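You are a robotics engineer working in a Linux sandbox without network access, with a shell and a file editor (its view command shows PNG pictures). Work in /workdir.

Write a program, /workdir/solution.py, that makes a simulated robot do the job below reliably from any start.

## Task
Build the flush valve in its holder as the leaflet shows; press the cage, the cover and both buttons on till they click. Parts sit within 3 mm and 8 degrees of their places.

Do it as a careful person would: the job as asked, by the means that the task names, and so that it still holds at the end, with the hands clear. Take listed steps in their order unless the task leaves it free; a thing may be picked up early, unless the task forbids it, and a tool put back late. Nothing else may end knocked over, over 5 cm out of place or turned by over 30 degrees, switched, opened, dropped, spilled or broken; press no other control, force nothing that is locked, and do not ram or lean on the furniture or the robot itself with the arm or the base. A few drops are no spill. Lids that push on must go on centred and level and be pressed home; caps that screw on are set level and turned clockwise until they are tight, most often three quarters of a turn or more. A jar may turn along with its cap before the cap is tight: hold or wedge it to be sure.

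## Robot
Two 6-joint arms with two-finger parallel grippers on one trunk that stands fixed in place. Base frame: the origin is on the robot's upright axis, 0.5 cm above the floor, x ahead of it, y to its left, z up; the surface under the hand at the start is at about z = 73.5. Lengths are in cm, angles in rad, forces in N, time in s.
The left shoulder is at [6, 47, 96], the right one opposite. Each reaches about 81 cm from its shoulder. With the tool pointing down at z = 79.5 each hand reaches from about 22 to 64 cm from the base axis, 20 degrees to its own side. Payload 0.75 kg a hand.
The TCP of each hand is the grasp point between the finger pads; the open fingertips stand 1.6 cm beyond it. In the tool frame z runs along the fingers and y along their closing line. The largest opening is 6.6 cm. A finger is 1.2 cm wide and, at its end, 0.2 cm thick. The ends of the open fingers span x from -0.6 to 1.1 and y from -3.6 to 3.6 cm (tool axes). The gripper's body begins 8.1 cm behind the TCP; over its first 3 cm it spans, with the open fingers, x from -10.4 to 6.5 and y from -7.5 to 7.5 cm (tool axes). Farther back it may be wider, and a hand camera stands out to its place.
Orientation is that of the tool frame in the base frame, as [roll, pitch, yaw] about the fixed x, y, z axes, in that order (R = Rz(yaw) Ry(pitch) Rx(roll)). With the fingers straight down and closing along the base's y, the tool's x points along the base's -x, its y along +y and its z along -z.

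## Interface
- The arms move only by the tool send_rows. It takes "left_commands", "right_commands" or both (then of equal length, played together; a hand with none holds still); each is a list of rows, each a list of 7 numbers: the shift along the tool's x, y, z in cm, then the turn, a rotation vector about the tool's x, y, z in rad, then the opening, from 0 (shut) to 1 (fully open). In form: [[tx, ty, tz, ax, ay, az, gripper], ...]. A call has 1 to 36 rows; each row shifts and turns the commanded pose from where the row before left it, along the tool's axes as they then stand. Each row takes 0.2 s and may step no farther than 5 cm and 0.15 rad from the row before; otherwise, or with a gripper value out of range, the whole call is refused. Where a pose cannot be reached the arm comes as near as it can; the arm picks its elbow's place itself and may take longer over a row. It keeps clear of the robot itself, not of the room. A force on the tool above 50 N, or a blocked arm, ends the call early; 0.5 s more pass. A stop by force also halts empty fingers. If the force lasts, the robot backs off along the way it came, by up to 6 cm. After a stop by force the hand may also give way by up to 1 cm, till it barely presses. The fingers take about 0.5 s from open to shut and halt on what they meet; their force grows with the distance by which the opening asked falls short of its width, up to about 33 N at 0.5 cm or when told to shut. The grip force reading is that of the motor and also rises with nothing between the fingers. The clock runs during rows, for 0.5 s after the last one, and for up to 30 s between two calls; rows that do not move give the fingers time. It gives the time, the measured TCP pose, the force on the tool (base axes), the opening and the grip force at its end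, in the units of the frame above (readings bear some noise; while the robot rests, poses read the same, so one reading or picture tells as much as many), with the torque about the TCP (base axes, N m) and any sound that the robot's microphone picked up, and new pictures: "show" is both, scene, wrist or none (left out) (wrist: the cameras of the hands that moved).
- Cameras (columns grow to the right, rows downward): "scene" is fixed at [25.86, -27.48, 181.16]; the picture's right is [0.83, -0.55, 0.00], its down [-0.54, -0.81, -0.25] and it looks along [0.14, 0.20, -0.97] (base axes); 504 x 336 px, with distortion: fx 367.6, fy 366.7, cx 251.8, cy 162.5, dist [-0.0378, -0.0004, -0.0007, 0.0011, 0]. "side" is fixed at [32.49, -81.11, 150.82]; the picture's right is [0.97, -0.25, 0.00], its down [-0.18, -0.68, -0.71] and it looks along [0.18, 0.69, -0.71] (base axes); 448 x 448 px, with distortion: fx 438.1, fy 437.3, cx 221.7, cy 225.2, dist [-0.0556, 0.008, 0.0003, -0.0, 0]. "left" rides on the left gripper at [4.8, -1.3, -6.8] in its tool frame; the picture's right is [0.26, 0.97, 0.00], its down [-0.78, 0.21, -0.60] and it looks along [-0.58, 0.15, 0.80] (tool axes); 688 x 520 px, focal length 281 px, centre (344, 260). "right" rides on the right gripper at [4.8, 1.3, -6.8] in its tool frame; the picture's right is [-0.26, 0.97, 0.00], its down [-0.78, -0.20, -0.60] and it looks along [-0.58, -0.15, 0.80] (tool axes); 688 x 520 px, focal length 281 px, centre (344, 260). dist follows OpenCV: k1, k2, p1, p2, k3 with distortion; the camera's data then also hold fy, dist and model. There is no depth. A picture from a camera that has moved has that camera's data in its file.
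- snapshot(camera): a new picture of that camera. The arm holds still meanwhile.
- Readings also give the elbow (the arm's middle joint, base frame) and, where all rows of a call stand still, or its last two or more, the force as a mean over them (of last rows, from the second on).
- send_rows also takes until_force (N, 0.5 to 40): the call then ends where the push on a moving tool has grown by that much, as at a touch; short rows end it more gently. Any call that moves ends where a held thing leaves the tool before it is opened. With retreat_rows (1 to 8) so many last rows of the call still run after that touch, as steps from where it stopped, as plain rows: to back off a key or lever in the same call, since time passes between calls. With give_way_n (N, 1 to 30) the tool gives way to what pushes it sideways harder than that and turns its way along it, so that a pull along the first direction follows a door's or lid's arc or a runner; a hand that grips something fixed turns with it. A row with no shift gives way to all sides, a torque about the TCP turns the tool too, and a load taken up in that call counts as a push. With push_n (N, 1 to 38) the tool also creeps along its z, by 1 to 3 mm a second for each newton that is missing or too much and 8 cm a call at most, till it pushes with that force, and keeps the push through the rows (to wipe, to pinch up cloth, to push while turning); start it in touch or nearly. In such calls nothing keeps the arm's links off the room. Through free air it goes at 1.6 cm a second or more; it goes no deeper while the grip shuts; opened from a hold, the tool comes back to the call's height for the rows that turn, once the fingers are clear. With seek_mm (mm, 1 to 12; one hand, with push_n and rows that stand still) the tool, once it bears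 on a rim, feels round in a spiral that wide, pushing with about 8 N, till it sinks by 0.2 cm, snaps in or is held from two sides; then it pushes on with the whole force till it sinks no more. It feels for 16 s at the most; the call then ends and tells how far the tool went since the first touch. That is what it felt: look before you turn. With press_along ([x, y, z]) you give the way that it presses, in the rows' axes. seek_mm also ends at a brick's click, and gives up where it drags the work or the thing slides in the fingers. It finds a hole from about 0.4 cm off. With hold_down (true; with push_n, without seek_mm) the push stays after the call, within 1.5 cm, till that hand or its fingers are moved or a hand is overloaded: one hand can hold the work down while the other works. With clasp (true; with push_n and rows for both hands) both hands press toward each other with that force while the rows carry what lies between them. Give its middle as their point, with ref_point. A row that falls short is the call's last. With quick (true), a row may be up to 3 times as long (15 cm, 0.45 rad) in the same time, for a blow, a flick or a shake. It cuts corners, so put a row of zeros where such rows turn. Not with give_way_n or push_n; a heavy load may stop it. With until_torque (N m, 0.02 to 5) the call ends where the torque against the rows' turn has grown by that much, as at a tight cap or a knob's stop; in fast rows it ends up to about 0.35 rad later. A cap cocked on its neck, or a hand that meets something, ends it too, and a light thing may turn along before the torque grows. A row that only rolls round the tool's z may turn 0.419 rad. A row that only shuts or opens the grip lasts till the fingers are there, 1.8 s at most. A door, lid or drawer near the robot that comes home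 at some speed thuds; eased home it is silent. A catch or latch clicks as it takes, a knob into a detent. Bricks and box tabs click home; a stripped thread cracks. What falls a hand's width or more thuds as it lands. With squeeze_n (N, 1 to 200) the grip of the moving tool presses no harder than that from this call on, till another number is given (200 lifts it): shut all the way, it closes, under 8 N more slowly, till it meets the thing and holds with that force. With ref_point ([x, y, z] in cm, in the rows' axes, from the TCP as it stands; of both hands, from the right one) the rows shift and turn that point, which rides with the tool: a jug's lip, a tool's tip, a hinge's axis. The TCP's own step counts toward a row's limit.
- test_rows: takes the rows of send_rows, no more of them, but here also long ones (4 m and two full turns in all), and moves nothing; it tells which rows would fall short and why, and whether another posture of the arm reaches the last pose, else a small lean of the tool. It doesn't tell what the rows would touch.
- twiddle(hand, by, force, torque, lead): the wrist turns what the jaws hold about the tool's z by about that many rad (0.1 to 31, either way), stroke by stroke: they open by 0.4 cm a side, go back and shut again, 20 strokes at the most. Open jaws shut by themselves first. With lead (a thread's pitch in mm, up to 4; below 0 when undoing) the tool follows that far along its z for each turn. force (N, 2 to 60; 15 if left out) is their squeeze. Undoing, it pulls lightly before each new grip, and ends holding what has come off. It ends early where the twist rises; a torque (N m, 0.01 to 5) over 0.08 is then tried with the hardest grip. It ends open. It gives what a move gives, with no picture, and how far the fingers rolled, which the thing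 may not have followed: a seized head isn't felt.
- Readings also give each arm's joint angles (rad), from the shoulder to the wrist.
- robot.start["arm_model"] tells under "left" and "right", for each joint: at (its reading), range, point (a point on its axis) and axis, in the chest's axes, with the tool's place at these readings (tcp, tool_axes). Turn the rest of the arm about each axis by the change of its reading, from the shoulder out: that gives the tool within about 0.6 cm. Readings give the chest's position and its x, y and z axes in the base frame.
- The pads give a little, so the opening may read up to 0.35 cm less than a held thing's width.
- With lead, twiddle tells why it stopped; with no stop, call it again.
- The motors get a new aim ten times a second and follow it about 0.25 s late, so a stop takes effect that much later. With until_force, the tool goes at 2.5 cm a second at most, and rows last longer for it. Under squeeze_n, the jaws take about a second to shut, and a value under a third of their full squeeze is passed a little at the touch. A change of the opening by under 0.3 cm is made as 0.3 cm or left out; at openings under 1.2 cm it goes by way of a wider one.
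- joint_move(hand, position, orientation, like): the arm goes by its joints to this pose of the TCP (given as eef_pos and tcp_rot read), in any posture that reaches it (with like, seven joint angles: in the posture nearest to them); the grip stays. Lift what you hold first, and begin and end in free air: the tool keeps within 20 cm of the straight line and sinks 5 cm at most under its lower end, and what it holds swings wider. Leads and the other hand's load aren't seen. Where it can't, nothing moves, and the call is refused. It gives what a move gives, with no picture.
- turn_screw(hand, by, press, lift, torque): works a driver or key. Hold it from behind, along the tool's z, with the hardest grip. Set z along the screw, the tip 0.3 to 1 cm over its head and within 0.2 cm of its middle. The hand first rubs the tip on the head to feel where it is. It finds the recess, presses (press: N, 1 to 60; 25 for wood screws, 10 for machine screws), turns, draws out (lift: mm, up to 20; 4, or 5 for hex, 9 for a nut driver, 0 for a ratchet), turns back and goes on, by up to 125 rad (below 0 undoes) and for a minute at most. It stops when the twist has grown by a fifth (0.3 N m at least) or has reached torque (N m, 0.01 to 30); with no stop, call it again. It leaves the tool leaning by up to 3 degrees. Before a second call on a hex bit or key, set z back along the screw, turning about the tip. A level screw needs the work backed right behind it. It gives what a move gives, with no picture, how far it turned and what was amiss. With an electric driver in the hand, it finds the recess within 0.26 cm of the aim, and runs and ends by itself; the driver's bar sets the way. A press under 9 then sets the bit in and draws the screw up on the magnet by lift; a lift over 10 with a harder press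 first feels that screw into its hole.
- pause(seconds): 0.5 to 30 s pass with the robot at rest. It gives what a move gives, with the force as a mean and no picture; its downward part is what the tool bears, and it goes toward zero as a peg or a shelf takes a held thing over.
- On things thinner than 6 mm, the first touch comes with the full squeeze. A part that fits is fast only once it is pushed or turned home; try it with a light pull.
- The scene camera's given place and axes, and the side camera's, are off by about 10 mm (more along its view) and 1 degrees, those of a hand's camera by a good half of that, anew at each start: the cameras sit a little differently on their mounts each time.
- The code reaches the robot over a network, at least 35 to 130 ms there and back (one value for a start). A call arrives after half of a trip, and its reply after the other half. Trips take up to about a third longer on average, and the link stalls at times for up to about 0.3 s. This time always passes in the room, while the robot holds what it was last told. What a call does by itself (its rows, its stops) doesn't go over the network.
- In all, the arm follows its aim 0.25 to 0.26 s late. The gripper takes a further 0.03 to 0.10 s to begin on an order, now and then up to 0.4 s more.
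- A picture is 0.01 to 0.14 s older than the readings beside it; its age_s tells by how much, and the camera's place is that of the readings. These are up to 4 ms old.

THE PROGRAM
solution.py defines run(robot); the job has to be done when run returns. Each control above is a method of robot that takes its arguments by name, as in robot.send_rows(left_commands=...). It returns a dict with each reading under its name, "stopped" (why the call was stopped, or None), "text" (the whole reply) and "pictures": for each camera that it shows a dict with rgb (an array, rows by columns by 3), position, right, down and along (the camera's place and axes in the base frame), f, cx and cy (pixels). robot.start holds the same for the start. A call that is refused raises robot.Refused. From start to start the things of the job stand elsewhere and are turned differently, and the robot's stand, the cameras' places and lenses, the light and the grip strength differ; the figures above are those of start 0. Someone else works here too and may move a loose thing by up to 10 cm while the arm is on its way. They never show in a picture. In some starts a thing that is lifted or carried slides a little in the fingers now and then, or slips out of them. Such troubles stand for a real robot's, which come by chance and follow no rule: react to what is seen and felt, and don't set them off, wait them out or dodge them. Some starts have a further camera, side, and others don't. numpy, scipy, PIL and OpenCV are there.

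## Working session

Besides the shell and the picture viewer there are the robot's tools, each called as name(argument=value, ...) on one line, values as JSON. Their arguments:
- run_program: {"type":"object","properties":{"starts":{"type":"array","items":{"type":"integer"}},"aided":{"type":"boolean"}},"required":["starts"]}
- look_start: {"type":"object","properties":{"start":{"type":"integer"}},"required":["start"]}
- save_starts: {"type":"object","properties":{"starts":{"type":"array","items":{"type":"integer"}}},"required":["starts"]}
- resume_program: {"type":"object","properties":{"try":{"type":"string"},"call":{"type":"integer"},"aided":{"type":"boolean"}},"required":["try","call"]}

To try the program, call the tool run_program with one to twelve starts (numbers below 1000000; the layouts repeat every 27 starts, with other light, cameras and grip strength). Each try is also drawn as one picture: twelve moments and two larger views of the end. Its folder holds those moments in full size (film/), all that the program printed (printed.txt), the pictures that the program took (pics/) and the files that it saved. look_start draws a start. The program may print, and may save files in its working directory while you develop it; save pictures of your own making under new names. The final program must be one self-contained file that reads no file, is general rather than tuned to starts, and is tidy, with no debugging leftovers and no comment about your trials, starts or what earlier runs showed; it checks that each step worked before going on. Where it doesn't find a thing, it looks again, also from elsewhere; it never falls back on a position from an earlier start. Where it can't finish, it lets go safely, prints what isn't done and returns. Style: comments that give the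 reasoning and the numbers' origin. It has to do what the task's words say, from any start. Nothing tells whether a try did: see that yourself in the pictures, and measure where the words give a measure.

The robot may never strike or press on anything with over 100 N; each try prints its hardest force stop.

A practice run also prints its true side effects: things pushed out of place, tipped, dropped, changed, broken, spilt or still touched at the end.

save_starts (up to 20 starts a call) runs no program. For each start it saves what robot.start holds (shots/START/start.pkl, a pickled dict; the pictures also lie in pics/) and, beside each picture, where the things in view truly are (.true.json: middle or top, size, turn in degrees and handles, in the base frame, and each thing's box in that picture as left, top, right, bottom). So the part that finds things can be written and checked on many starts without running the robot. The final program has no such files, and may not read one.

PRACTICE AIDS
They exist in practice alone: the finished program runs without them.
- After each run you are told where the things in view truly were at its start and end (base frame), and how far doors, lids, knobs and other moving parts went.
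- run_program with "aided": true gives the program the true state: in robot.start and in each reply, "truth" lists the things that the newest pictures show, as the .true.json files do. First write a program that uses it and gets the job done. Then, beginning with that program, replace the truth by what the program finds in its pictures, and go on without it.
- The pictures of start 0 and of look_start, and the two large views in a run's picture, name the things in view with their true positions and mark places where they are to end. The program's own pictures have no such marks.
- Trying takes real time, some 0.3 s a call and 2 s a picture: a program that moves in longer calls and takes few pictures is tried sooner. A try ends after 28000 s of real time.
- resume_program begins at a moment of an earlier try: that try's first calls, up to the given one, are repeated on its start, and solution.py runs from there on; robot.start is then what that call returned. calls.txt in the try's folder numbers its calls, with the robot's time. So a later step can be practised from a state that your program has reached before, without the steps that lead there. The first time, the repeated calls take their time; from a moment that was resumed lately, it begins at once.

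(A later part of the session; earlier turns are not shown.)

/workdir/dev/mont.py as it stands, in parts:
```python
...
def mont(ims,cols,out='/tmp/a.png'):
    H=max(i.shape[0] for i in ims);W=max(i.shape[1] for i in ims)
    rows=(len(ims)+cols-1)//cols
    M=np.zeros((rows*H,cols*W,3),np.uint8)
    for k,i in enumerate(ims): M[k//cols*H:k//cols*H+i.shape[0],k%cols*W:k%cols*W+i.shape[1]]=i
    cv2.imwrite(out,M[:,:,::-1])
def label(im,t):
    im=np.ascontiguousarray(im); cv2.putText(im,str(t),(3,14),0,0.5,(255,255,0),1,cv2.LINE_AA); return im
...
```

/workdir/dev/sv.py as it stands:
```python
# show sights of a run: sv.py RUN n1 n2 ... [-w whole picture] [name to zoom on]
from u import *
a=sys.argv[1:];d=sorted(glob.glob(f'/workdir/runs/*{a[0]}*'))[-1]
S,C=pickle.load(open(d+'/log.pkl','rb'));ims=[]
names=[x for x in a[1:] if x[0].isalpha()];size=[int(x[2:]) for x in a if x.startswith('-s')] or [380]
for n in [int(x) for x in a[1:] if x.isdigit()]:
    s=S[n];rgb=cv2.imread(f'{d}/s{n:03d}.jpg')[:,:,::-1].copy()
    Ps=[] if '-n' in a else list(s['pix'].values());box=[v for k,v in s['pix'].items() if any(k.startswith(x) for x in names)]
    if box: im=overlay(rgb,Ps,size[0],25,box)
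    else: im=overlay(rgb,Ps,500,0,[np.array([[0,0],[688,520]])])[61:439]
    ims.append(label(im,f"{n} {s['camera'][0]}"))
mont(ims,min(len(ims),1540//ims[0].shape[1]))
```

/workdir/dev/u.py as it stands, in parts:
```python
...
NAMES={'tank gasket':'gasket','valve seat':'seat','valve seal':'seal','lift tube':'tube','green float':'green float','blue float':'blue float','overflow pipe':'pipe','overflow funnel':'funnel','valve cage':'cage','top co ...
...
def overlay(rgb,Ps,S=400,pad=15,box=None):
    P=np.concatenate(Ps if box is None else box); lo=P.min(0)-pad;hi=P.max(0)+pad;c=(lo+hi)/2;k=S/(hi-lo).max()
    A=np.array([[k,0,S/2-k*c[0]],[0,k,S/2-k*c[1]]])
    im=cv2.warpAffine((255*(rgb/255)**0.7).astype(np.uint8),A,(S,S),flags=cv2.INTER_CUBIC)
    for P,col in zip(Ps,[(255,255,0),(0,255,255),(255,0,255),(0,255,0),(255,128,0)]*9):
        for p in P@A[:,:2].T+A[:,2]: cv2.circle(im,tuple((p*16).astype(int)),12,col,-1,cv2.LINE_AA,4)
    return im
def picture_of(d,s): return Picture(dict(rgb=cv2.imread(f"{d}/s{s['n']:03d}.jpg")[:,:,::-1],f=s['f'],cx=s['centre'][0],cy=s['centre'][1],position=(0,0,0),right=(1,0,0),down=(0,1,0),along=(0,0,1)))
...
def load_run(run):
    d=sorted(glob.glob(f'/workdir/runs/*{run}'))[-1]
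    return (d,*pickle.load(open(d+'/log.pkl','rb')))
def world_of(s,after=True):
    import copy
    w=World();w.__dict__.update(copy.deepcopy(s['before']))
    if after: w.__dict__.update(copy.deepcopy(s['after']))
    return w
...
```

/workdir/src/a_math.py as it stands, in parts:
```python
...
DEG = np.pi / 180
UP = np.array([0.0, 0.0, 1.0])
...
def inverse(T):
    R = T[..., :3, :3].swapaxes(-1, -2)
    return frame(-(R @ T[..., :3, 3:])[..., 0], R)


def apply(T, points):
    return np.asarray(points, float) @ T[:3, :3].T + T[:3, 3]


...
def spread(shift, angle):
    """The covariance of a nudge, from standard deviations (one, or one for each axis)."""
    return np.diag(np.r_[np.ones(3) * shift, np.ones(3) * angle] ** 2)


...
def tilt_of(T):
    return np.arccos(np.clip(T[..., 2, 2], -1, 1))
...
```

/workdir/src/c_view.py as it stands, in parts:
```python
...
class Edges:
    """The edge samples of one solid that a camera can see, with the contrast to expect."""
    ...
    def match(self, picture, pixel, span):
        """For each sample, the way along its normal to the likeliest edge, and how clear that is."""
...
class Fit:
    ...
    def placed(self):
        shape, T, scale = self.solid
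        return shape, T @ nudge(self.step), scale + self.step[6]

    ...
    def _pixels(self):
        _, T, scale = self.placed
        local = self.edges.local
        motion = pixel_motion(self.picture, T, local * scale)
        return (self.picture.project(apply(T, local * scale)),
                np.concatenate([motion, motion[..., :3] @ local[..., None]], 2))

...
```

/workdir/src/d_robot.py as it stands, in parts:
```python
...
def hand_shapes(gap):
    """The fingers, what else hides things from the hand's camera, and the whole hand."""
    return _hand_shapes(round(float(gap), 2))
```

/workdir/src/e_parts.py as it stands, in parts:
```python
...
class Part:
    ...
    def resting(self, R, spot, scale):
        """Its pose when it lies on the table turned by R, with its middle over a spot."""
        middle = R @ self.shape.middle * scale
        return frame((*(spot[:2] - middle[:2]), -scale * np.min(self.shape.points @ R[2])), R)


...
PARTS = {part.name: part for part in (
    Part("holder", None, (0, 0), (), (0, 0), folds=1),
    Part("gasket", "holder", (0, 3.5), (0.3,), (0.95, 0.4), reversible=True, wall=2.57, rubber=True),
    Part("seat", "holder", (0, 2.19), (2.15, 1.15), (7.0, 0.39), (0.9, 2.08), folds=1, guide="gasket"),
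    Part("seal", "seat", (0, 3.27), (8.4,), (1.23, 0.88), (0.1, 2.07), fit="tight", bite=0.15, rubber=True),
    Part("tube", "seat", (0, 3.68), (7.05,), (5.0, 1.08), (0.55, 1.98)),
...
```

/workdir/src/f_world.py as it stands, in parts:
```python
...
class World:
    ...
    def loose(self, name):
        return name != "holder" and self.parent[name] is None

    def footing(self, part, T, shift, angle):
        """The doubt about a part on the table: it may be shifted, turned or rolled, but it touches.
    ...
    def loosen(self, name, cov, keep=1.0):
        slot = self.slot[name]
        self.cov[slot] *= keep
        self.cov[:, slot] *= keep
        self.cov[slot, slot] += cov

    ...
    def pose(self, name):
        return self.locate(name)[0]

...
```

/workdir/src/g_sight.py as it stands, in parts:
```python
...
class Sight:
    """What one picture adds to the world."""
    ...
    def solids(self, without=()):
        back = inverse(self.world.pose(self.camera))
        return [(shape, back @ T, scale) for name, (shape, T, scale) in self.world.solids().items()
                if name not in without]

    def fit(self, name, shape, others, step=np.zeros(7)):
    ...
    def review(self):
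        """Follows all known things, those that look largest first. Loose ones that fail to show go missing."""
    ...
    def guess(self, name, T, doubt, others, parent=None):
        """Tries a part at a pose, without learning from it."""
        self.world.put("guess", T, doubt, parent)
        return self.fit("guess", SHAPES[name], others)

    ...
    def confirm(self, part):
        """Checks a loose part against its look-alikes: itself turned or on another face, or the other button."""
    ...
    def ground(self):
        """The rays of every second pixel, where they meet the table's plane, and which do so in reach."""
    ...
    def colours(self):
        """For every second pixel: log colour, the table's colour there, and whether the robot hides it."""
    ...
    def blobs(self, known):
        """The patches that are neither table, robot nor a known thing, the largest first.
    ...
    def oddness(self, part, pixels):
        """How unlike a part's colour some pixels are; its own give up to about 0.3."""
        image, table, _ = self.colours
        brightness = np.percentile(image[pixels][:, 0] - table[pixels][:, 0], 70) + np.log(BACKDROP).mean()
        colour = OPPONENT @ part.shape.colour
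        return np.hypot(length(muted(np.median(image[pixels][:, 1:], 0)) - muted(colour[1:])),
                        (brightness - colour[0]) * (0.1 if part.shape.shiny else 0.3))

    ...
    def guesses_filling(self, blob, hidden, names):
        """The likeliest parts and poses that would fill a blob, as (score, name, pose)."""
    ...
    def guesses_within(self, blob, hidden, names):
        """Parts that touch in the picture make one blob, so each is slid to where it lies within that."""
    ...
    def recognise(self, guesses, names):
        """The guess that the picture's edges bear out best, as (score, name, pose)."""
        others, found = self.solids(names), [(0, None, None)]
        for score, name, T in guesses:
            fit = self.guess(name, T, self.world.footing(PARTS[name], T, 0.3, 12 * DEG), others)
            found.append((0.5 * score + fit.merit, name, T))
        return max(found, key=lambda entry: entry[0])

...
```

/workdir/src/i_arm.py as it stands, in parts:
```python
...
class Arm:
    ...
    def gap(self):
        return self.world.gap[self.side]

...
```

```bash
cd /workdir && cat src/f_world.py
```

```text
from e_parts import *  #DEV


# ---------------------------------------------------------------------------
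# What is believed about the room: one Kalman filter over the arms' errors, the
# cameras' mounts, the kit's scale and every part's pose. Its frame is the base
# frame lowered onto the table top.
# ---------------------------------------------------------------------------
# What is left of a tool's error once its arm's constant errors are known.
PLAY = spread(0.05, 0.15 * DEG)


class World:
    """Named poses, each given in its parent's frame, and named numbers, with one covariance."""

    def __init__(self):
        self.value, self.parent, self.slot, self.prior = {}, dict.fromkeys(PARTS), {}, {}
        self.joints, self.gap = {}, {}
        self.missing, self.trust = set(PARTS), dict.fromkeys(PARTS, 1.0)
        # A click that is heard is put down to the part in work.
        self.in_work, self.clicked, self.handled = None, set(), set()
        self.cov = np.zeros((0, 0))
        self.put("scale", np.ones(1), np.eye(1) * 0.04 ** 2)
        # The description puts the table at about 73.5, give or take a centimetre or so.
        self.put("robot", frame(-73.5 * UP), spread((0, 0, 1.2), 0))
        for side, shoulder in SHOULDER.items():
            self.put(side + " shoulder", shoulder, spread((0.4, 0.3, 0.15), 0.3 * DEG), "robot")
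            self.put(side + " offsets", np.zeros(6), spread(0.5 * DEG, 3 * DEG))
            self.put(side, frame(), PLAY, side + " shoulder")

    @property
    def scale(self):
        return self.value["scale"][0]

    @property
    def things(self):
        return [name for name in PARTS if name in self.value]

    def loose(self, name):
        return name != "holder" and self.parent[name] is None

    def footing(self, part, T, shift, angle):
        """The doubt about a part on the table: it may be shifted, turned or rolled, but it touches.

        One that fell near the holder may also lie on its plate, 6 mm higher, or lean on it.
        """
        perched = part.name in self.handled and SHAPES["holder"].distance(
            self.pose("holder")[None], apply(T, part.shape.skin))[0] < 0.5
        lift, lean = (0.4, 10 * DEG) if perched else (0.02, 0.004)
        A = adjoint(inverse(T) @ frame(apply(T, part.shape.middle)))
        rolls = part.folds in (0, 4)
        return A @ spread((shift, shift, lift), (lean, lean, angle)) @ A.T + spread(0, UP * angle * rolls)

    def put(self, name, value, cov, parent=None):
        """Sets an unknown afresh, forgetting what was known of it."""
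        if name not in self.slot:
            self.slot[name] = slice(len(self.cov), len(self.cov) + len(cov))
            self.cov = np.pad(self.cov, (0, len(cov)))
        self.value[name], self.parent[name], self.prior[name] = value, parent, cov
        self.loosen(name, cov, keep=0)

    def loosen(self, name, cov, keep=1.0):
        slot = self.slot[name]
        self.cov[slot] *= keep
        self.cov[:, slot] *= keep
        self.cov[slot, slot] += cov

    def start_over(self):
        """Keeps all values, but is only twice as sure of each as when it was first set."""
        for name, cov in self.prior.items():
            self.loosen(name, cov / 4, keep=0)

    def read_arm(self, side, q, gap):
        """Takes new readings; the play is a new one once the joints have turned by some 15 degrees."""
        keep = np.exp(-length(q - self.joints.get(side, q)) / 0.25)
        self.value[side] = nudge(keep * offset(frame(), self.value[side]))
        self.loosen(side, (1 - keep ** 2) * PLAY, keep)
        self.joints[side], self.gap[side] = q, gap

    def locate(self, name):
        """A frame's pose, and how it is nudged by a change of each unknown."""
        if name is None:
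            return frame(), np.zeros((6, len(self.cov)))
        T, J = self.locate(self.parent[name])
        if name in SHOULDER:
            q = self.joints[name] + self.value[name + " offsets"]
            T, J = T @ tool_at(q), adjoint(inverse(tool_at(q))) @ J
            J[:, self.slot[name + " offsets"]] += jacobian(q)
        J = adjoint(inverse(self.value[name])) @ J
        J[:, self.slot[name]] += np.eye(6)
        return T @ self.value[name], J

    def pose(self, name):
        return self.locate(name)[0]

    def hand_over(self, name, parent):
        """Lets a thing ride on another parent from now on, where it is."""
        (T, J), (P, K) = self.locate(name), self.locate(parent)
        self.value[name], self.parent[name] = inverse(P) @ T, parent
        change = np.eye(len(self.cov))
        change[self.slot[name]] = J - adjoint(inverse(T) @ P) @ K
        self.cov = change @ self.cov @ change.T

    def relabel(self, name, motion):
        """Swaps a part's frame for another in which the part looks the same."""
        self.value[name] = self.value[name] @ motion
        slot, A = self.slot[name], adjoint(inverse(motion))
        self.cov[slot] = A @ self.cov[slot]
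        self.cov[:, slot] = self.cov[:, slot] @ A.T

    def seen_from(self, camera, name):
        """A thing's pose in a camera, and how a Fit's seven unknowns depend on those of the filter."""
        (T, J), (C, K) = self.locate(name), self.locate(camera)
        J = np.r_[J - adjoint(inverse(T) @ C) @ K, np.zeros((1, len(self.cov)))]
        J[6, self.slot["scale"]] = name not in SHOULDER
        return inverse(C) @ T, J

    def learn(self, J, fit):
        reach = self.cov @ J.T
        change = reach @ fit.pull
        self.cov -= reach @ np.linalg.solve(np.eye(7) + fit.information @ (J @ reach + fit.slack),
                                            fit.information) @ reach.T
        self.cov = (self.cov + self.cov.T) / 2
        # The filter is linear: correcting an arm by an angle leaves errors of about its square, 40 cm out.
        bend = sum(np.sum(change[self.slot[side + " offsets"]] ** 2) for side in SHOULDER)
        for name, value in self.value.items():
            step = change[self.slot[name]]
            self.value[name] = value @ nudge(step) if value.ndim == 2 else value + step
            if value.ndim == 2 and self.parent[name] in (None, "robot"):
                self.loosen(name, spread(40 * bend, bend))

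    def tool_at(self, side, q):
        """Where the tool truly is when the joints read q."""
        return self.pose(side + " shoulder") @ tool_at(q + self.value[side + " offsets"]) @ self.value[side]

    def joints_for(self, side, T):
        """What the joints read when the tool truly is at T."""
        T = inverse(self.pose(side + " shoulder")) @ T @ inverse(self.value[side])
        return joints_for(T) - self.value[side + " offsets"]

    def solids(self):
        """Everything that can hide something, by name: shape, pose and scale."""
        found = {name: (SHAPES[name], self.pose(name), self.scale) for name in self.things}
        for side, q in self.joints.items():
            fingers, rest, _ = hand_shapes(self.gap[side])
            links = self.pose(side + " shoulder") @ np.array(joint_frames(q))
            found.update({side: (fingers, self.pose(side), 1), side + " hand": (rest, self.pose(side), 1),
                          side + " upper arm": (LINK, links[1], 1), side + " forearm": (LINK, links[2], 1)})
        return found
```

```bash
cd /workdir && cat > /tmp/t2.py <<'E'
from u import *
import g_sight
g_sight.note=print
d,S,C=load_run('025_start162')
part=PARTS['seal'];ims=[]
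for n in (63,73,81):
    s=S[n];w=world_of(s,False);sg=Sight(w,picture_of(d,s),s['camera'].split()[0]);sg.review()
    bl=sg.blobs([k for k in w.things if k!='seal'])
    im=sg.picture.rgb[::2,::2].copy();im=(255*(im/255)**.7).astype(np.uint8);ims.append(im.copy())
    im[sg.covered,2]=255;im[sg.backdrop,1]=255;im[sg.colours[2]]=0
    for b,h,whole in bl:
        im[b]=(255,0,0) if whole else (255,255,0)
        print(n,np.median(sg.ground[1][b],0),b.sum(),whole,sg.oddness(part,b))
        g=sg.guesses_filling(b,h,['seal']);print([(round(x[0],2),round(tilt_of(x[2])/DEG)) for x in g],sg.recognise(g,['seal'])[:2])
        g=sg.guesses_within(b,h,['seal']);print([(round(x[0],2),round(tilt_of(x[2])/DEG)) for x in g],sg.recognise(g,['seal'])[:2])
    ims.append(im)
for n in (8,60,61,62):
    s=S[n];w=world_of(s,n==8);
    if n==8: w=world_of(S[9],False);w.joints=dict(S[8]['before']['joints']);w.gap=dict(S[8]['before']['gap'])
    sg=Sight(w,picture_of(d,s),s['camera'].split()[0])
    T=w.pose('seal');others=sg.solids({'seal'}|w.missing)
    for rest in part.rests:
        P=part.resting(rest,apply(T,part.shape.middle*w.scale),w.scale)
        f=sg.guess('seal',P,w.footing(part,P,.3,8*DEG),others);print(n,round(tilt_of(P)/DEG),np.round([f.support,f.surprise,f.amount,f.merit],2),f.step)
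        px=f._pixels()[0];ims.append(cv2.resize(overlay(sg.picture.rgb,[px[f.found>.5],px[f.found<=.5]],344,8),(344,344))[42:302])
mont(ims,4)
E
dev/py /tmp/t2.py
```

```text
63 [20.68 17.1   0.  ] 198 False 0.2113562925510274
[(np.float64(0.68), 0), (np.float64(0.6), 180)] (np.float64(1.1046642120240446), 'seal')
[] (0, None)
73 [16.03 36.47  0.  ] 1802 False 0.5724000360269688
[] (0, None)
[] (0, None)
73 [18.28 22.9   0.  ] 1442 True 0.38462493909908535
[] (0, None)
[(np.float64(0.57), 0), (np.float64(0.48), 180)] (np.float64(1.0513430571780624), 'seal')
81 [20.65 17.05  0.  ] 193 False 0.19952735604555705
[(np.float64(0.74), 0), (np.float64(0.64), 180)] (np.float64(1.148619379730775), 'seal')
[] (0, None)
8 0 [  0.87   1.22 130.94   0.86] [ 0.04 -0.18  0.03  0.    0.    0.01  0.02]
8 180 [ 0.82  0.53 83.33  0.82] [ 0.02 -0.    0.02 -0.    0.    0.   -0.01]
60 0 [  0.8    1.19 132.59   0.8 ] [-0.05  0.01  0.02 -0.    0.    0.    0.01]
60 180 [ 0.74  1.61 85.4   0.73] [ 0.2  -0.34  0.03  0.   -0.    0.   -0.01]
61 0 [  0.57   1.92 139.85   0.56] [-0.1   0.    0.05  0.    0.    0.    0.02]
61 180 [ 0.56  2.11 88.66  0.54] [ 0.09  0.09  0.06  0.   -0.    0.   -0.02]
62 0 [  0.65   2.48 122.8    0.62] [-0.15  0.1   0.07  0.   -0.   -0.37  0.01]
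62 180 [ 0.3  1.  70.   0.3] [-0.16 -0.1  -0.04  0.   -0.   -0.    0.  ]
```

View /tmp/a.png

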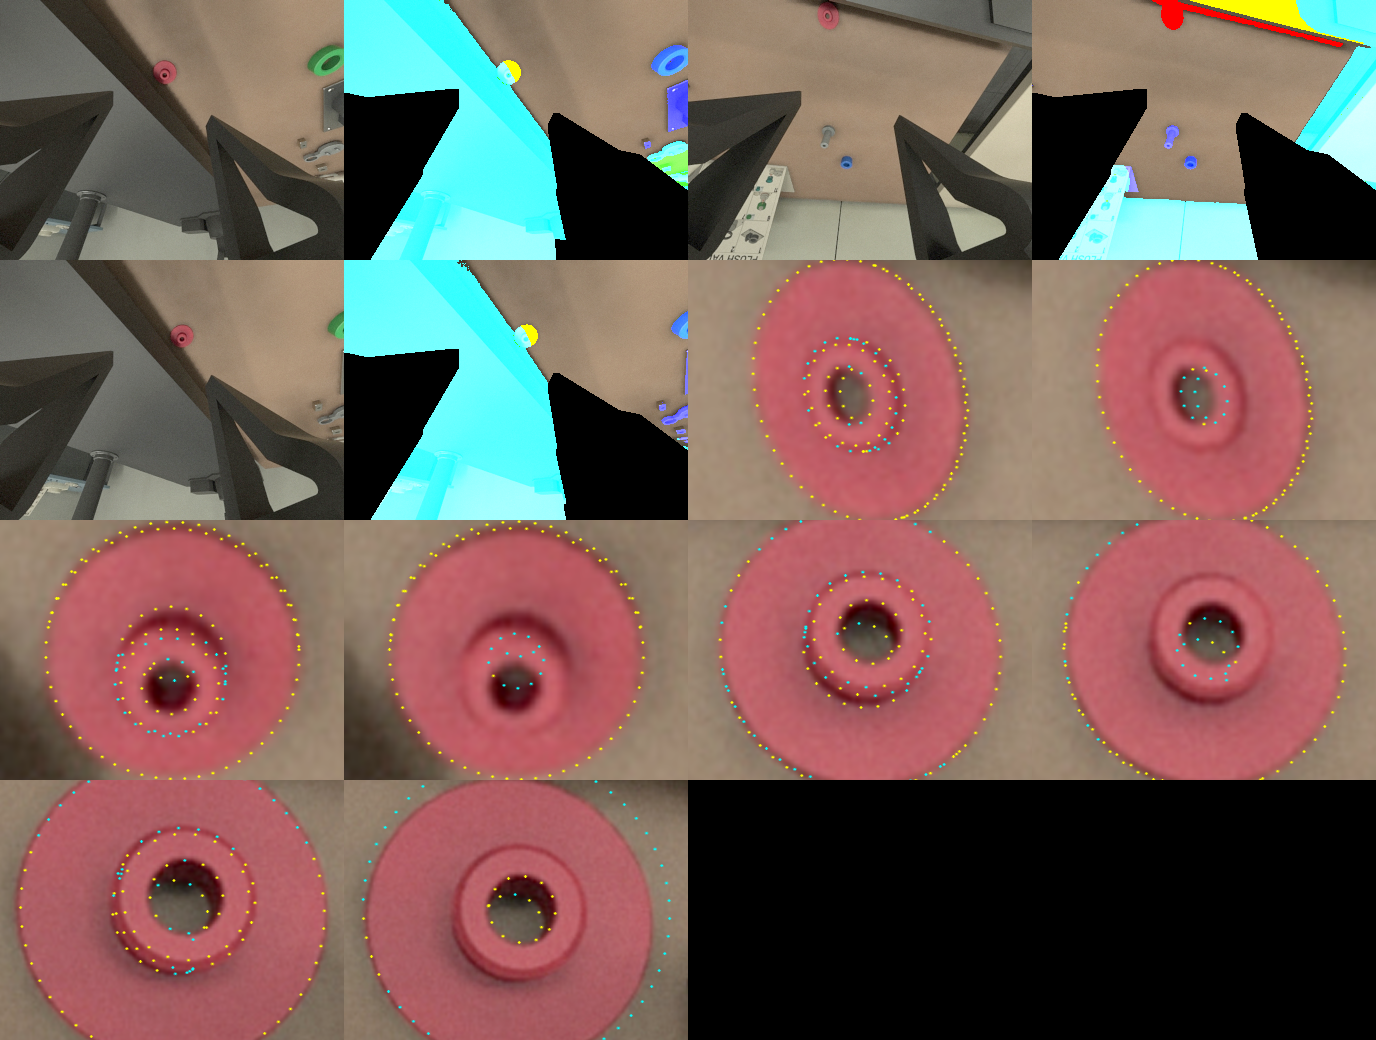

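```bash
cd /workdir && cat > /tmp/t3.py <<'E'
from u import *
import re,collections
res=collections.defaultdict(list);low=[]
for d in sorted(glob.glob('/workdir/runs/02[2345]_*')):
    if not os.path.exists(d+'/log.pkl'): continue
    S,C=pickle.load(open(d+'/log.pkl','rb'));last=None;part=None
    for l in open(d+'/log.txt'):
        m=re.match(r'\d+ #(\d+)',l)
        if m: last=int(m[1])
        m=re.match(r'\d+ == (.*)',l)
        if m: part=m[1].strip()
        if re.match(r'\d+ gap ',l):
            s=S[last]['sup'].get(part,(0,0,0));mer=s[0]-.004*s[1]**2
            res[part].append(mer)
            if mer<.5 and s[2]>20: low.append((d[-12:],last,part,np.round(s,2)))
for k,v in res.items(): print(k,len(v),np.percentile(v,[0,5,25,50,90]))
for x in low: print(x)
E
dev/py /tmp/t3.py
```

```text
gasket 44 [0.28 0.54 0.71 0.82 0.9 ]
seat 39 [0.34 0.62 0.7  0.74 0.77]
seal 57 [0.28 0.45 0.66 0.79 0.83]
tube 36 [0.3  0.66 0.76 0.79 0.82]
green float 36 [0.55 0.65 0.75 0.79 0.83]
blue float 36 [0.52 0.75 0.79 0.81 0.85]
cage 53 [0.37 0.43 0.55 0.62 0.72]
pipe 44 [0.52 0.62 0.69 0.75 0.85]
cover 45 [0.28 0.61 0.67 0.7  0.78]
funnel 33 [0.81 0.82 0.88 0.9  0.94]
big button 46 [0.26 0.47 0.66 0.71 0.77]
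small button 57 [0.   0.48 0.65 0.72 0.8 ]
('/022_start91', 165, 'cover', array([  0.29,   0.97, 104.58]))
('023_start116', 269, 'small button', array([  0.33,   1.7 , 199.38]))
('023_start118', 212, 'small button', array([  0.42,   2.95, 155.11]))
('023_start138', 82, 'seal', array([ 0.48,  4.03, 94.85]))
('023_start139', 83, 'seal', array([ 0.46,  1.13, 51.11]))
('023_start139', 86, 'seal', array([ 0.48,  2.47, 49.11]))
('023_start139', 89, 'seal', array([ 0.33,  1.78, 84.35]))
('023_start141', 61, 'gasket', array([  0.31,   2.46, 153.  ]))
('024_start139', 141, 'cage', array([  0.4 ,   2.78, 303.97]))
('024_start139', 150, 'cage', array([  0.54,   5.55, 317.42]))
('024_start139', 159, 'cage', array([  0.49,   3.83, 312.97]))
('024_start139', 170, 'cage', array([  0.56,   4.96, 314.04]))
('024_start139', 181, 'cage', array([  0.51,   4.71, 313.77]))
('024_start139', 192, 'cage', array([  0.59,   5.44, 182.09]))
('024_start143', 67, 'gasket', array([  0.39,   2.56, 148.  ]))
('024_start143', 132, 'seat', array([  0.45,   5.16, 468.44]))
('024_start143', 191, 'tube', array([  0.33,   2.89, 177.11]))
('024_start143', 339, 'big button', array([  0.48,   2.48, 105.  ]))
('024_start145', 207, 'big button', array([  0.55,   4.74, 241.12]))
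('025_start162', 62, 'seal', array([ 0.34,  4.  , 70.  ]))
('025_start164', 195, 'big button', array([  0.28,   1.76, 198.96]))
```

```bash
cd /workdir && cat > /tmp/t4.py <<'E'
from u import *
import re,collections,g_sight
for d in sorted(glob.glob('/workdir/runs/02[345]_*'))[int(sys.argv[1])::2]:
    S,C=pickle.load(open(d+'/log.pkl','rb'));last=None;part=None;n=0;t=time.time()
    for l in open(d+'/log.txt'):
        m=re.match(r'\d+ #(\d+)',l)
        if m: last=int(m[1])
        m=re.match(r'\d+ == (.*)',l)
        if m: part=m[1].strip()
        if re.match(r'\d+ gap ',l):
            s=S[last];w=world_of(s,False)
            if not w.loose(part): continue
            sg=Sight(w,picture_of(d,s),s['camera'].split()[0]);sg.review();f=sg.fits[part]
            g_sight.note=lambda *a:print(d[-12:],last,round(f.merit,2),*[round(x,2) if isinstance(x,float) else x for x in a],l.strip(),flush=True)
            sg.confirm(PARTS[part]);n+=1
            if part in w.missing: print(d[-12:],last,part,'missing',round(f.merit,2),l.strip(),flush=True)
E
(timeout 570 dev/py /tmp/t4.py 0 > /tmp/o0 2>&1 &  timeout 570 dev/py /tmp/t4.py 1 > /tmp/o1 2>&1; wait); cat /tmp/o0 /tmp/o1; W=150 dev/lg 025_start164 545 600 "aim|settle" | grep -n -A22 "== big"
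```

```text
023_start116 211 0.59 confirm big button 0.51 0.62 small button 0.0 0.62 572 gap 2.13 expected 2.17 33.50
023_start116 211 big button missing 0.59 572 gap 2.13 expected 2.17 33.50
025_start162 62 0.28 confirm seal 179.83 0.32 seal 0.0 0.83 108 gap 4.05 expected 4.23 8.50
025_start162 62 seal missing 0.28 108 gap 4.05 expected 4.23 8.50
025_start164 195 big button missing 0.25 525 gap 0.00 expected 3.24 17.60
024_start143 132 seat missing 0.34 334 gap 0.59 expected 0.74 21.20
024_start143 191 tube missing 0.3 516 gap 1.91 expected 2.04 21.00
```

```bash
cd /workdir && W=150 dev/lg 025_start164 508 545 "aim|settle"; python3 dev/sv.py 025_start164 194 195 196 197 198 199
```

```text
508 #188 r 6 funnel:0.90/0.6
509 #189 l 11 funnel:0.90/1.1
509 error [-1. 0.7 2.9 0.2 0.1 -0. ] [-1. 0.4 2.7 0.2 0.1 -0. ]
510 sink 0 [0. 0.6 0.7 0.3 0. -0. ] [1.5, 0.4, 2.8] 3.82
513 #190 r 6 funnel:0.89/0.8
514 #191 l 11 funnel:0.88/0.9
514 error [1.3 1.2 0.4 0.2 -0.4 0. ] [0.5 0.6 0.8 -0. 0.6 0. ]
517 #192 l 11
518 #193 r 7
518 placed [9.2 8.8] [0. 0.6 0.6 -0.4 -0. -0. ]
518 == big button
518 plan big button right tilt 35 stops 0 costs 0.07 1.77
520 #194 r 1
524 #195 r 0 big button:0.28/1.8
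525 gap 0.00 expected 3.24 17.60
527 SETBACK big button the fingers missed it
529 #196 r 0 big button:0.19/0.2
529 found [('big button', 1.26)] missing set() 0.91
529 plan big button right tilt 25 stops 0 costs 0.13 1.90
531 #197 r 7
535 #198 r 7
537 gap 3.20 expected 3.24 22.20
539 #199 r 8 big button:0.74/1.3
539 in hand change [0.3 -0.3 0.2 -0.1 2.2 -0.5] 3.20
542 #200 r 4 big button:0.80/0.5
543 #201 l 11 big button:0.68/1.4
543 error [1.5 -0.7 35.2 -0.3 -0.4 0. ] [0.3 -0.7 35.9 -0.1 -0.1 -0.2]
544 sink 0 [-0.2 2.5 26.7 0.7 -0.2 -0.2] [1.4, 0.6, 1.3] 3.20
545 sink 0 [-1.4 1. 18. 0.1 0.2 0. ] [0.7, 0.3, 1.3] 3.20
```

View /tmp/a.png

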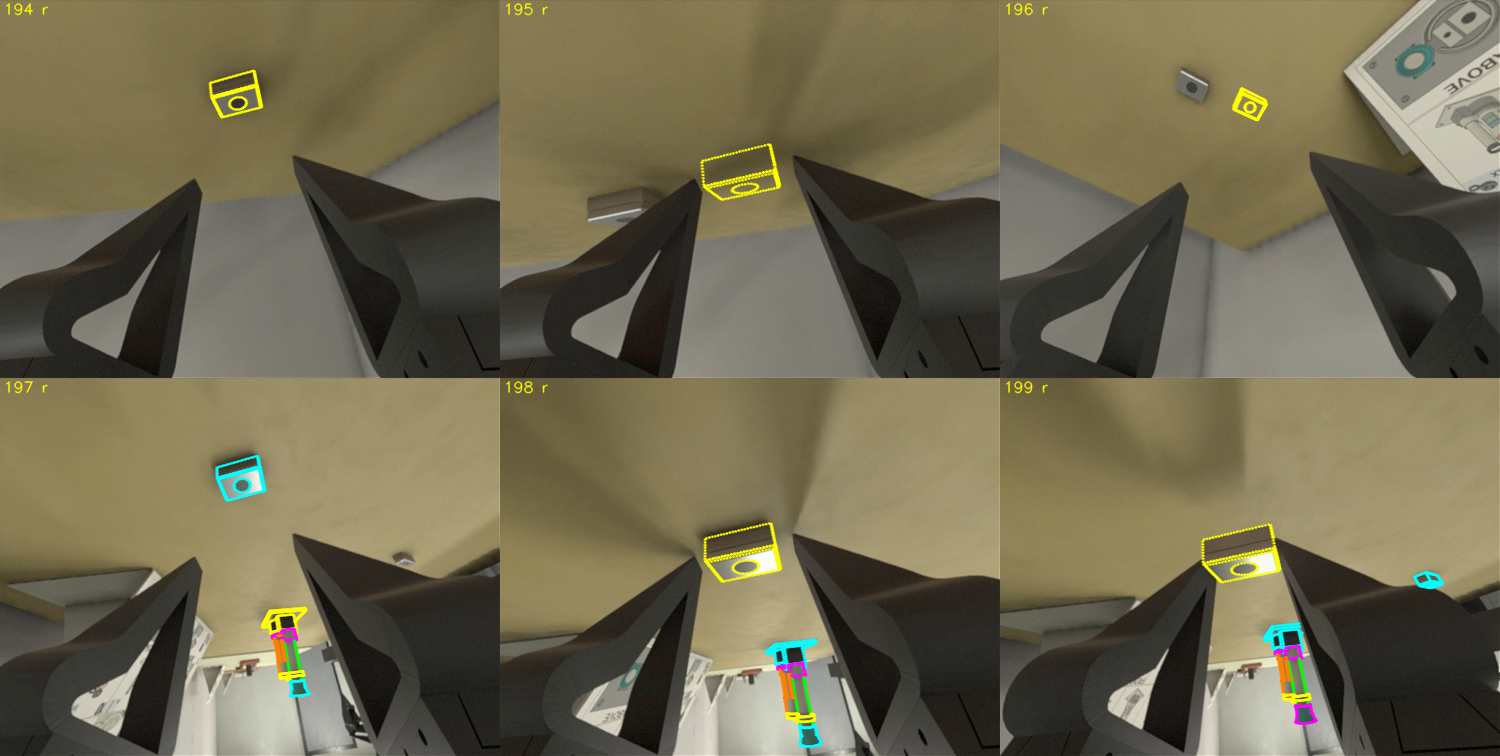

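```bash
cd /workdir && W=150 dev/lg 024_start143 310 340 "aim|settle"; W=150 dev/lg 024_start143 470 520 "aim|settle"; cat > /tmp/t5.py <<'E'
from u import *
d,S,C=load_run('024_start143')
for n in [29,40,50,60,70,80,90,100,110,120,125,130,135,150,170,180,190,200,220,250,300,len(S)-1]:
    w=world_of(S[n]);print(n,round(w.scale,3),w.value['left offsets']/DEG,w.value['left camera'][:3,3],w.value['left shoulder'][:3,3],round(w.value['robot'][2,3],2))
E
dev/py /tmp/t5.py
```

```text
311 #123 l 7
312 #124 r 9
312 placed [6.7 7.3] [0.3 0.7 0. 0.2 -0.8 0. ]
312 == seat
312 plan seat left tilt 35 stops 0 costs 0.00 0.00
315 #125 l 7 seat:0.43/2.7
315 moved True [0. -0. 0. -0. -0. 0.]
317 #126 l 8
317 plan seat left tilt 35 stops 0 costs 0.00 0.00
319 #127 l 8
319 moved True [0. -0. 0. 0. -0. 0.]
321 #128 l 8
321 plan seat left tilt 35 stops 0 costs 0.00 0.00
323 #129 l 8
323 moved True [0. -0. 0. 0. -0. 0.]
325 #130 l 7
325 plan seat left tilt 35 stops 0 costs 0.00 0.00
327 #131 l 8
332 #132 l 5 seat:0.45/5.2
334 gap 0.59 expected 0.74 21.20
336 #133 l 6 seat:0.46/2.2
336 refit in hand 0.68 4.38
336 in hand change [0.5 2.5 1.3 0.7 1.3 -0.2] 0.59
336 travel room 1.20 1.20 1.68
339 #134 l 8 seat:0.68/1.6
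340 #135 r 10 seat:0.76/1.1
340 error [1.2 -0.1 46.6 0.4 -0.1 0.1] [-0.9 0.1 46. 0.1 -0.4 0.1]
472 #172 l 2 tube:0.29/1.6 green float:0.79/4.9
472 moved True [0. 0. 0. 0. 0. 0.]
474 #173 l 13
474 plan tube left tilt 30 stops 0 costs 0.00 2.05
476 #174 l 2 tube:0.28/2.9
476 moved True [0. 0. 0. 0. 0. 0.]
478 #175 l 13
478 plan tube left tilt 30 stops 0 costs 0.00 2.05
480 #176 l 2 tube:0.32/3.0
480 moved True [0. 0. 0. 0. 0. 0.]
482 #177 l 13
482 plan tube left tilt 30 stops 0 costs 0.00 2.06
484 #178 l 2 tube:0.31/2.9
484 moved True [0. 0. 0. 0. 0. 0.]
486 #179 l 13
486 plan tube left tilt 30 stops 0 costs 0.00 2.06
488 #180 l 2 tube:0.36/3.2
488 moved True [0. 0. 0. 0. 0. 0.]
490 #181 l 13
490 plan tube left tilt 30 stops 0 costs 0.00 2.06
492 #182 l 2 tube:0.42/3.9
492 moved True [0. 0. 0. 0. -0. -0.]
492 SETBACK tube it doesn't show clearly
494 #183 l 13
494 plan tube left tilt 30 stops 0 costs 0.00 2.06
496 #184 l 2 tube:0.43/3.8
496 moved True [0. 0. 0. 0. 0. 0.]
498 #185 l 13
498 plan tube left tilt 30 stops 0 costs 0.00 2.06
500 #186 l 2 tube:0.38/3.7
500 moved True [0. 0. 0. 0. 0. 0.]
502 #187 l 13
502 plan tube left tilt 30 stops 0 costs 0.00 2.06
504 #188 l 3
504 moved True [0. 0. 0. -0. 0. -0.]
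506 #189 l 13
506 plan tube left tilt 30 stops 0 costs 0.00 2.06
508 #190 l 3
513 #191 l 2 tube:0.33/2.9
516 gap 1.91 expected 2.04 21.00
518 #192 l 2 tube:0.57/4.9
518 in hand change [-1.9 2.1 1.6 1.4 0.4 -0.2] 1.91
29 0.944 [-0.52  0.1   0.05  4.23  0.93 -1.46] [ 4.97 -1.21 -7.21] [ 5.54 47.14 96.04] -74.0
40 0.943 [-0.37  0.2  -0.23  4.31  0.91 -1.15] [ 4.98 -1.23 -7.22] [ 5.43 47.05 96.06] -74.16
50 0.943 [-0.37  0.24 -0.18  4.26  0.78 -1.2 ] [ 4.99 -1.24 -7.23] [ 5.44 47.05 96.08] -74.14
60 0.943 [-0.39  0.26 -0.17  4.25  0.75 -1.22] [ 4.99 -1.24 -7.24] [ 5.47 47.05 96.09] -74.12
70 0.944 [-0.33  0.36 -0.36  4.29  0.8  -1.13] [ 4.99 -1.25 -7.25] [ 5.34 47.13 96.11] -74.12
80 0.944 [-0.27  0.42 -0.47  4.28  0.83 -1.05] [ 5.   -1.25 -7.25] [ 5.25 47.17 96.12] -74.12
90 0.944 [-0.23  0.44 -0.52  4.26  0.84 -1.01] [ 5.   -1.25 -7.25] [ 5.2  47.18 96.12] -74.12
100 0.944 [-0.21  0.46 -0.58  4.25  0.86 -0.97] [ 5.01 -1.25 -7.25] [ 5.16 47.2  96.12] -74.11
110 0.944 [-0.19  0.48 -0.59  4.25  0.86 -0.96] [ 5.01 -1.25 -7.25] [ 5.12 47.22 96.12] -74.11
120 0.944 [-0.2   0.47 -0.58  4.31  0.84 -0.97] [ 5.02 -1.25 -7.26] [ 5.13 47.23 96.13] -74.12
125 0.944 [-0.21  0.46 -0.45  4.33  0.71 -1.01] [ 5.02 -1.25 -7.27] [ 5.13 47.23 96.13] -74.11
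130 0.943 [-0.23  0.49 -0.34  4.4   0.6  -1.1 ] [ 5.03 -1.26 -7.29] [ 5.18 47.24 96.14] -74.11
135 0.943 [-0.23  0.48 -0.26  4.39  0.53 -1.08] [ 5.04 -1.27 -7.3 ] [ 5.18 47.25 96.14] -74.1
150 0.943 [-0.22  0.6  -0.31  4.37  0.57 -1.  ] [ 5.05 -1.28 -7.31] [ 5.15 47.26 96.12] -74.14
170 0.943 [-0.2   0.54 -0.29  4.32  0.56 -0.9 ] [ 5.07 -1.28 -7.34] [ 5.16 47.27 96.11] -74.17
180 0.943 [-0.28  0.77 -0.43  4.32  0.54 -1.07] [ 5.09 -1.29 -7.38] [ 5.26 47.4  96.09] -74.2
190 0.943 [-0.31  0.89 -0.51  4.31  0.56 -1.11] [ 5.1 -1.3 -7.4] [ 5.35 47.49 96.08] -74.23
200 0.943 [-0.32  0.89 -0.52  4.3   0.58 -1.12] [ 5.11 -1.31 -7.41] [ 5.36 47.49 96.08] -74.25
220 0.943 [-0.38  0.76 -0.37  4.27  0.62 -1.2 ] [ 5.13 -1.33 -7.43] [ 5.45 47.48 96.06] -74.32
250 0.943 [-0.38  0.74 -0.35  4.25  0.64 -1.21] [ 5.14 -1.33 -7.44] [ 5.46 47.47 96.05] -74.35
300 0.942 [-0.38  0.79 -0.37  4.21  0.68 -1.21] [ 5.14 -1.33 -7.45] [ 5.48 47.46 96.05] -74.37
376 0.943 [-0.39  0.79 -0.4   4.2   0.73 -1.2 ] [ 5.16 -1.34 -7.48] [ 5.48 47.48 96.04] -74.41
```

```bash
cd /workdir && cat > /tmp/t6.py <<'E'
from u import *
d,S,C=load_run('024_start143');ims=[]
tr=S[-1]['truth'];t0=S[29]['truth']
print('table',np.mean([t['centre'][2]-t['size'][2]/2 for n,t in t0.items() if NAMES.get(n) in PARTS and n!='valve cage']), 'scale',(t0['overflow pipe']['size'][2]+t0['valve seat']['size'][2])/(12.08+11.67))
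for n in (0,2,4,20,28,174,191,376):
    s=S[n];w=world_of(s,False);side=s['camera'].split()[0];sg=Sight(w,picture_of(d,s),side)
    print(n,side,w.value[side+' camera'][:3,3],np.sqrt(np.diag(w.cov)[w.slot[side+' camera']]))
    sh=hand_shapes(w.gap[side])[0];T=inverse(w.pose(side+' camera'))@w.pose(side)
    E=Edges(sg.picture,(sh,T,1),[(sh,T,1)],UP)
    w.loosen(side+' camera',spread((.35,.35,.7),.4*DEG));along=w.value[sg.camera][:3,2];others=sg.solids({side}|w.missing)
    fs=[sg.fit(side,sh,others,np.r_[along*k,0,0,0,0]) for k in (0,-.8,.8,-1.6,1.6)]
    for f in fs: print('   ',np.round([f.support,f.surprise],2),inverse(f.placed[1])[:3,3])
    f=max(fs,key=lambda f:f.merit)
    ims.append(label(overlay(sg.picture.rgb,[E.pixel,f._pixels()[0]],500,0,[np.array([[100,100],[588,420]])])[80:420],str(n)))
mont(ims,3)
E
dev/py /tmp/t6.py
```

```text
table 74.66363636363636 scale 0.9431578947368421
0 left [ 4.97 -1.3  -7.17] [0.04 0.04 0.03 0.   0.   0.  ]
    [0.74 1.76] [ 5.14 -1.62 -7.86]
    [0.81 1.12] [ 4.96 -1.22 -7.19]
    [0.73 1.76] [ 5.15 -1.62 -7.86]
    [0.44 2.19] [ 4.52 -0.85 -6.06]
    [0.46 4.03] [ 5.27 -1.96 -8.54]
2 left [ 4.98 -1.3  -7.17] [0.04 0.04 0.03 0.   0.   0.  ]
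    [0.72 1.54] [ 5.1  -1.61 -7.7 ]
    [0.7  1.33] [ 5.02 -1.58 -7.46]
    [0.73 1.54] [ 5.11 -1.61 -7.74]
    [0.42 3.3 ] [ 4.6  -1.3  -6.08]
    [0.74 1.55] [ 5.13 -1.6  -7.79]
4 left [ 4.97 -1.28 -7.17] [0.03 0.03 0.02 0.   0.   0.  ]
    [0.76 2.19] [ 5.15 -1.66 -7.84]
    [0.8  0.86] [ 4.97 -1.21 -7.2 ]
    [0.75 2.17] [ 5.15 -1.66 -7.84]
    [0.45 2.19] [ 4.53 -0.84 -6.07]
    [0.49 2.16] [ 5.25 -1.59 -8.2 ]
20 left [ 4.96 -1.22 -7.19] [0.03 0.03 0.04 0.   0.   0.  ]
    [0.78 2.47] [ 5.15 -1.61 -7.85]
    [0.56 2.25] [ 4.84 -0.9  -6.63]
    [0.75 2.48] [ 5.15 -1.61 -7.86]
    [0.47 2.23] [ 4.56 -0.84 -6.12]
    [0.49 4.42] [ 5.27 -1.9  -8.43]
28 left [ 4.96 -1.22 -7.21] [0.02 0.02 0.02 0.   0.   0.  ]
    [0.79 2.67] [ 5.14 -1.63 -7.84]
    [0.82 0.12] [ 4.96 -1.21 -7.2 ]
    [0.79 2.67] [ 5.14 -1.63 -7.84]
    [0.49 2.25] [ 4.52 -0.79 -6.07]
    [0.72 2.6 ] [ 5.15 -1.61 -7.85]
174 left [ 5.08 -1.29 -7.36] [0.01 0.01 0.01 0.   0.   0.  ]
    [0.84 2.13] [ 5.16 -1.6  -7.88]
    [0.62 1.  ] [ 5.03 -1.46 -7.43]
    [0.84 2.13] [ 5.16 -1.6  -7.88]
    [0.5  2.59] [ 4.56 -1.62 -6.47]
    [0.54 2.05] [ 5.25 -1.59 -8.15]
191 left [ 5.1 -1.3 -7.4] [0.01 0.01 0.01 0.   0.   0.  ]
    [0.84 2.06] [ 5.16 -1.6  -7.87]
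    [0.78 0.35] [ 4.99 -1.37 -7.31]
    [0.83 2.06] [ 5.16 -1.6  -7.87]
    [0.53 4.76] [ 4.78 -0.83 -6.44]
    [0.66 2.01] [ 5.21 -1.59 -8.02]
376 right [ 5.34  1.8  -7.74] [0.01 0.01 0.01 0.   0.   0.  ]
    [0.84 0.61] [ 5.33  1.76 -7.77]
    [0.84 0.61] [ 5.33  1.76 -7.77]
    [0.64 1.97] [ 5.6   1.61 -8.4 ]
    [0.49 3.76] [ 4.92  2.   -6.56]
    [0.42 3.03] [ 5.85  2.43 -9.15]
```

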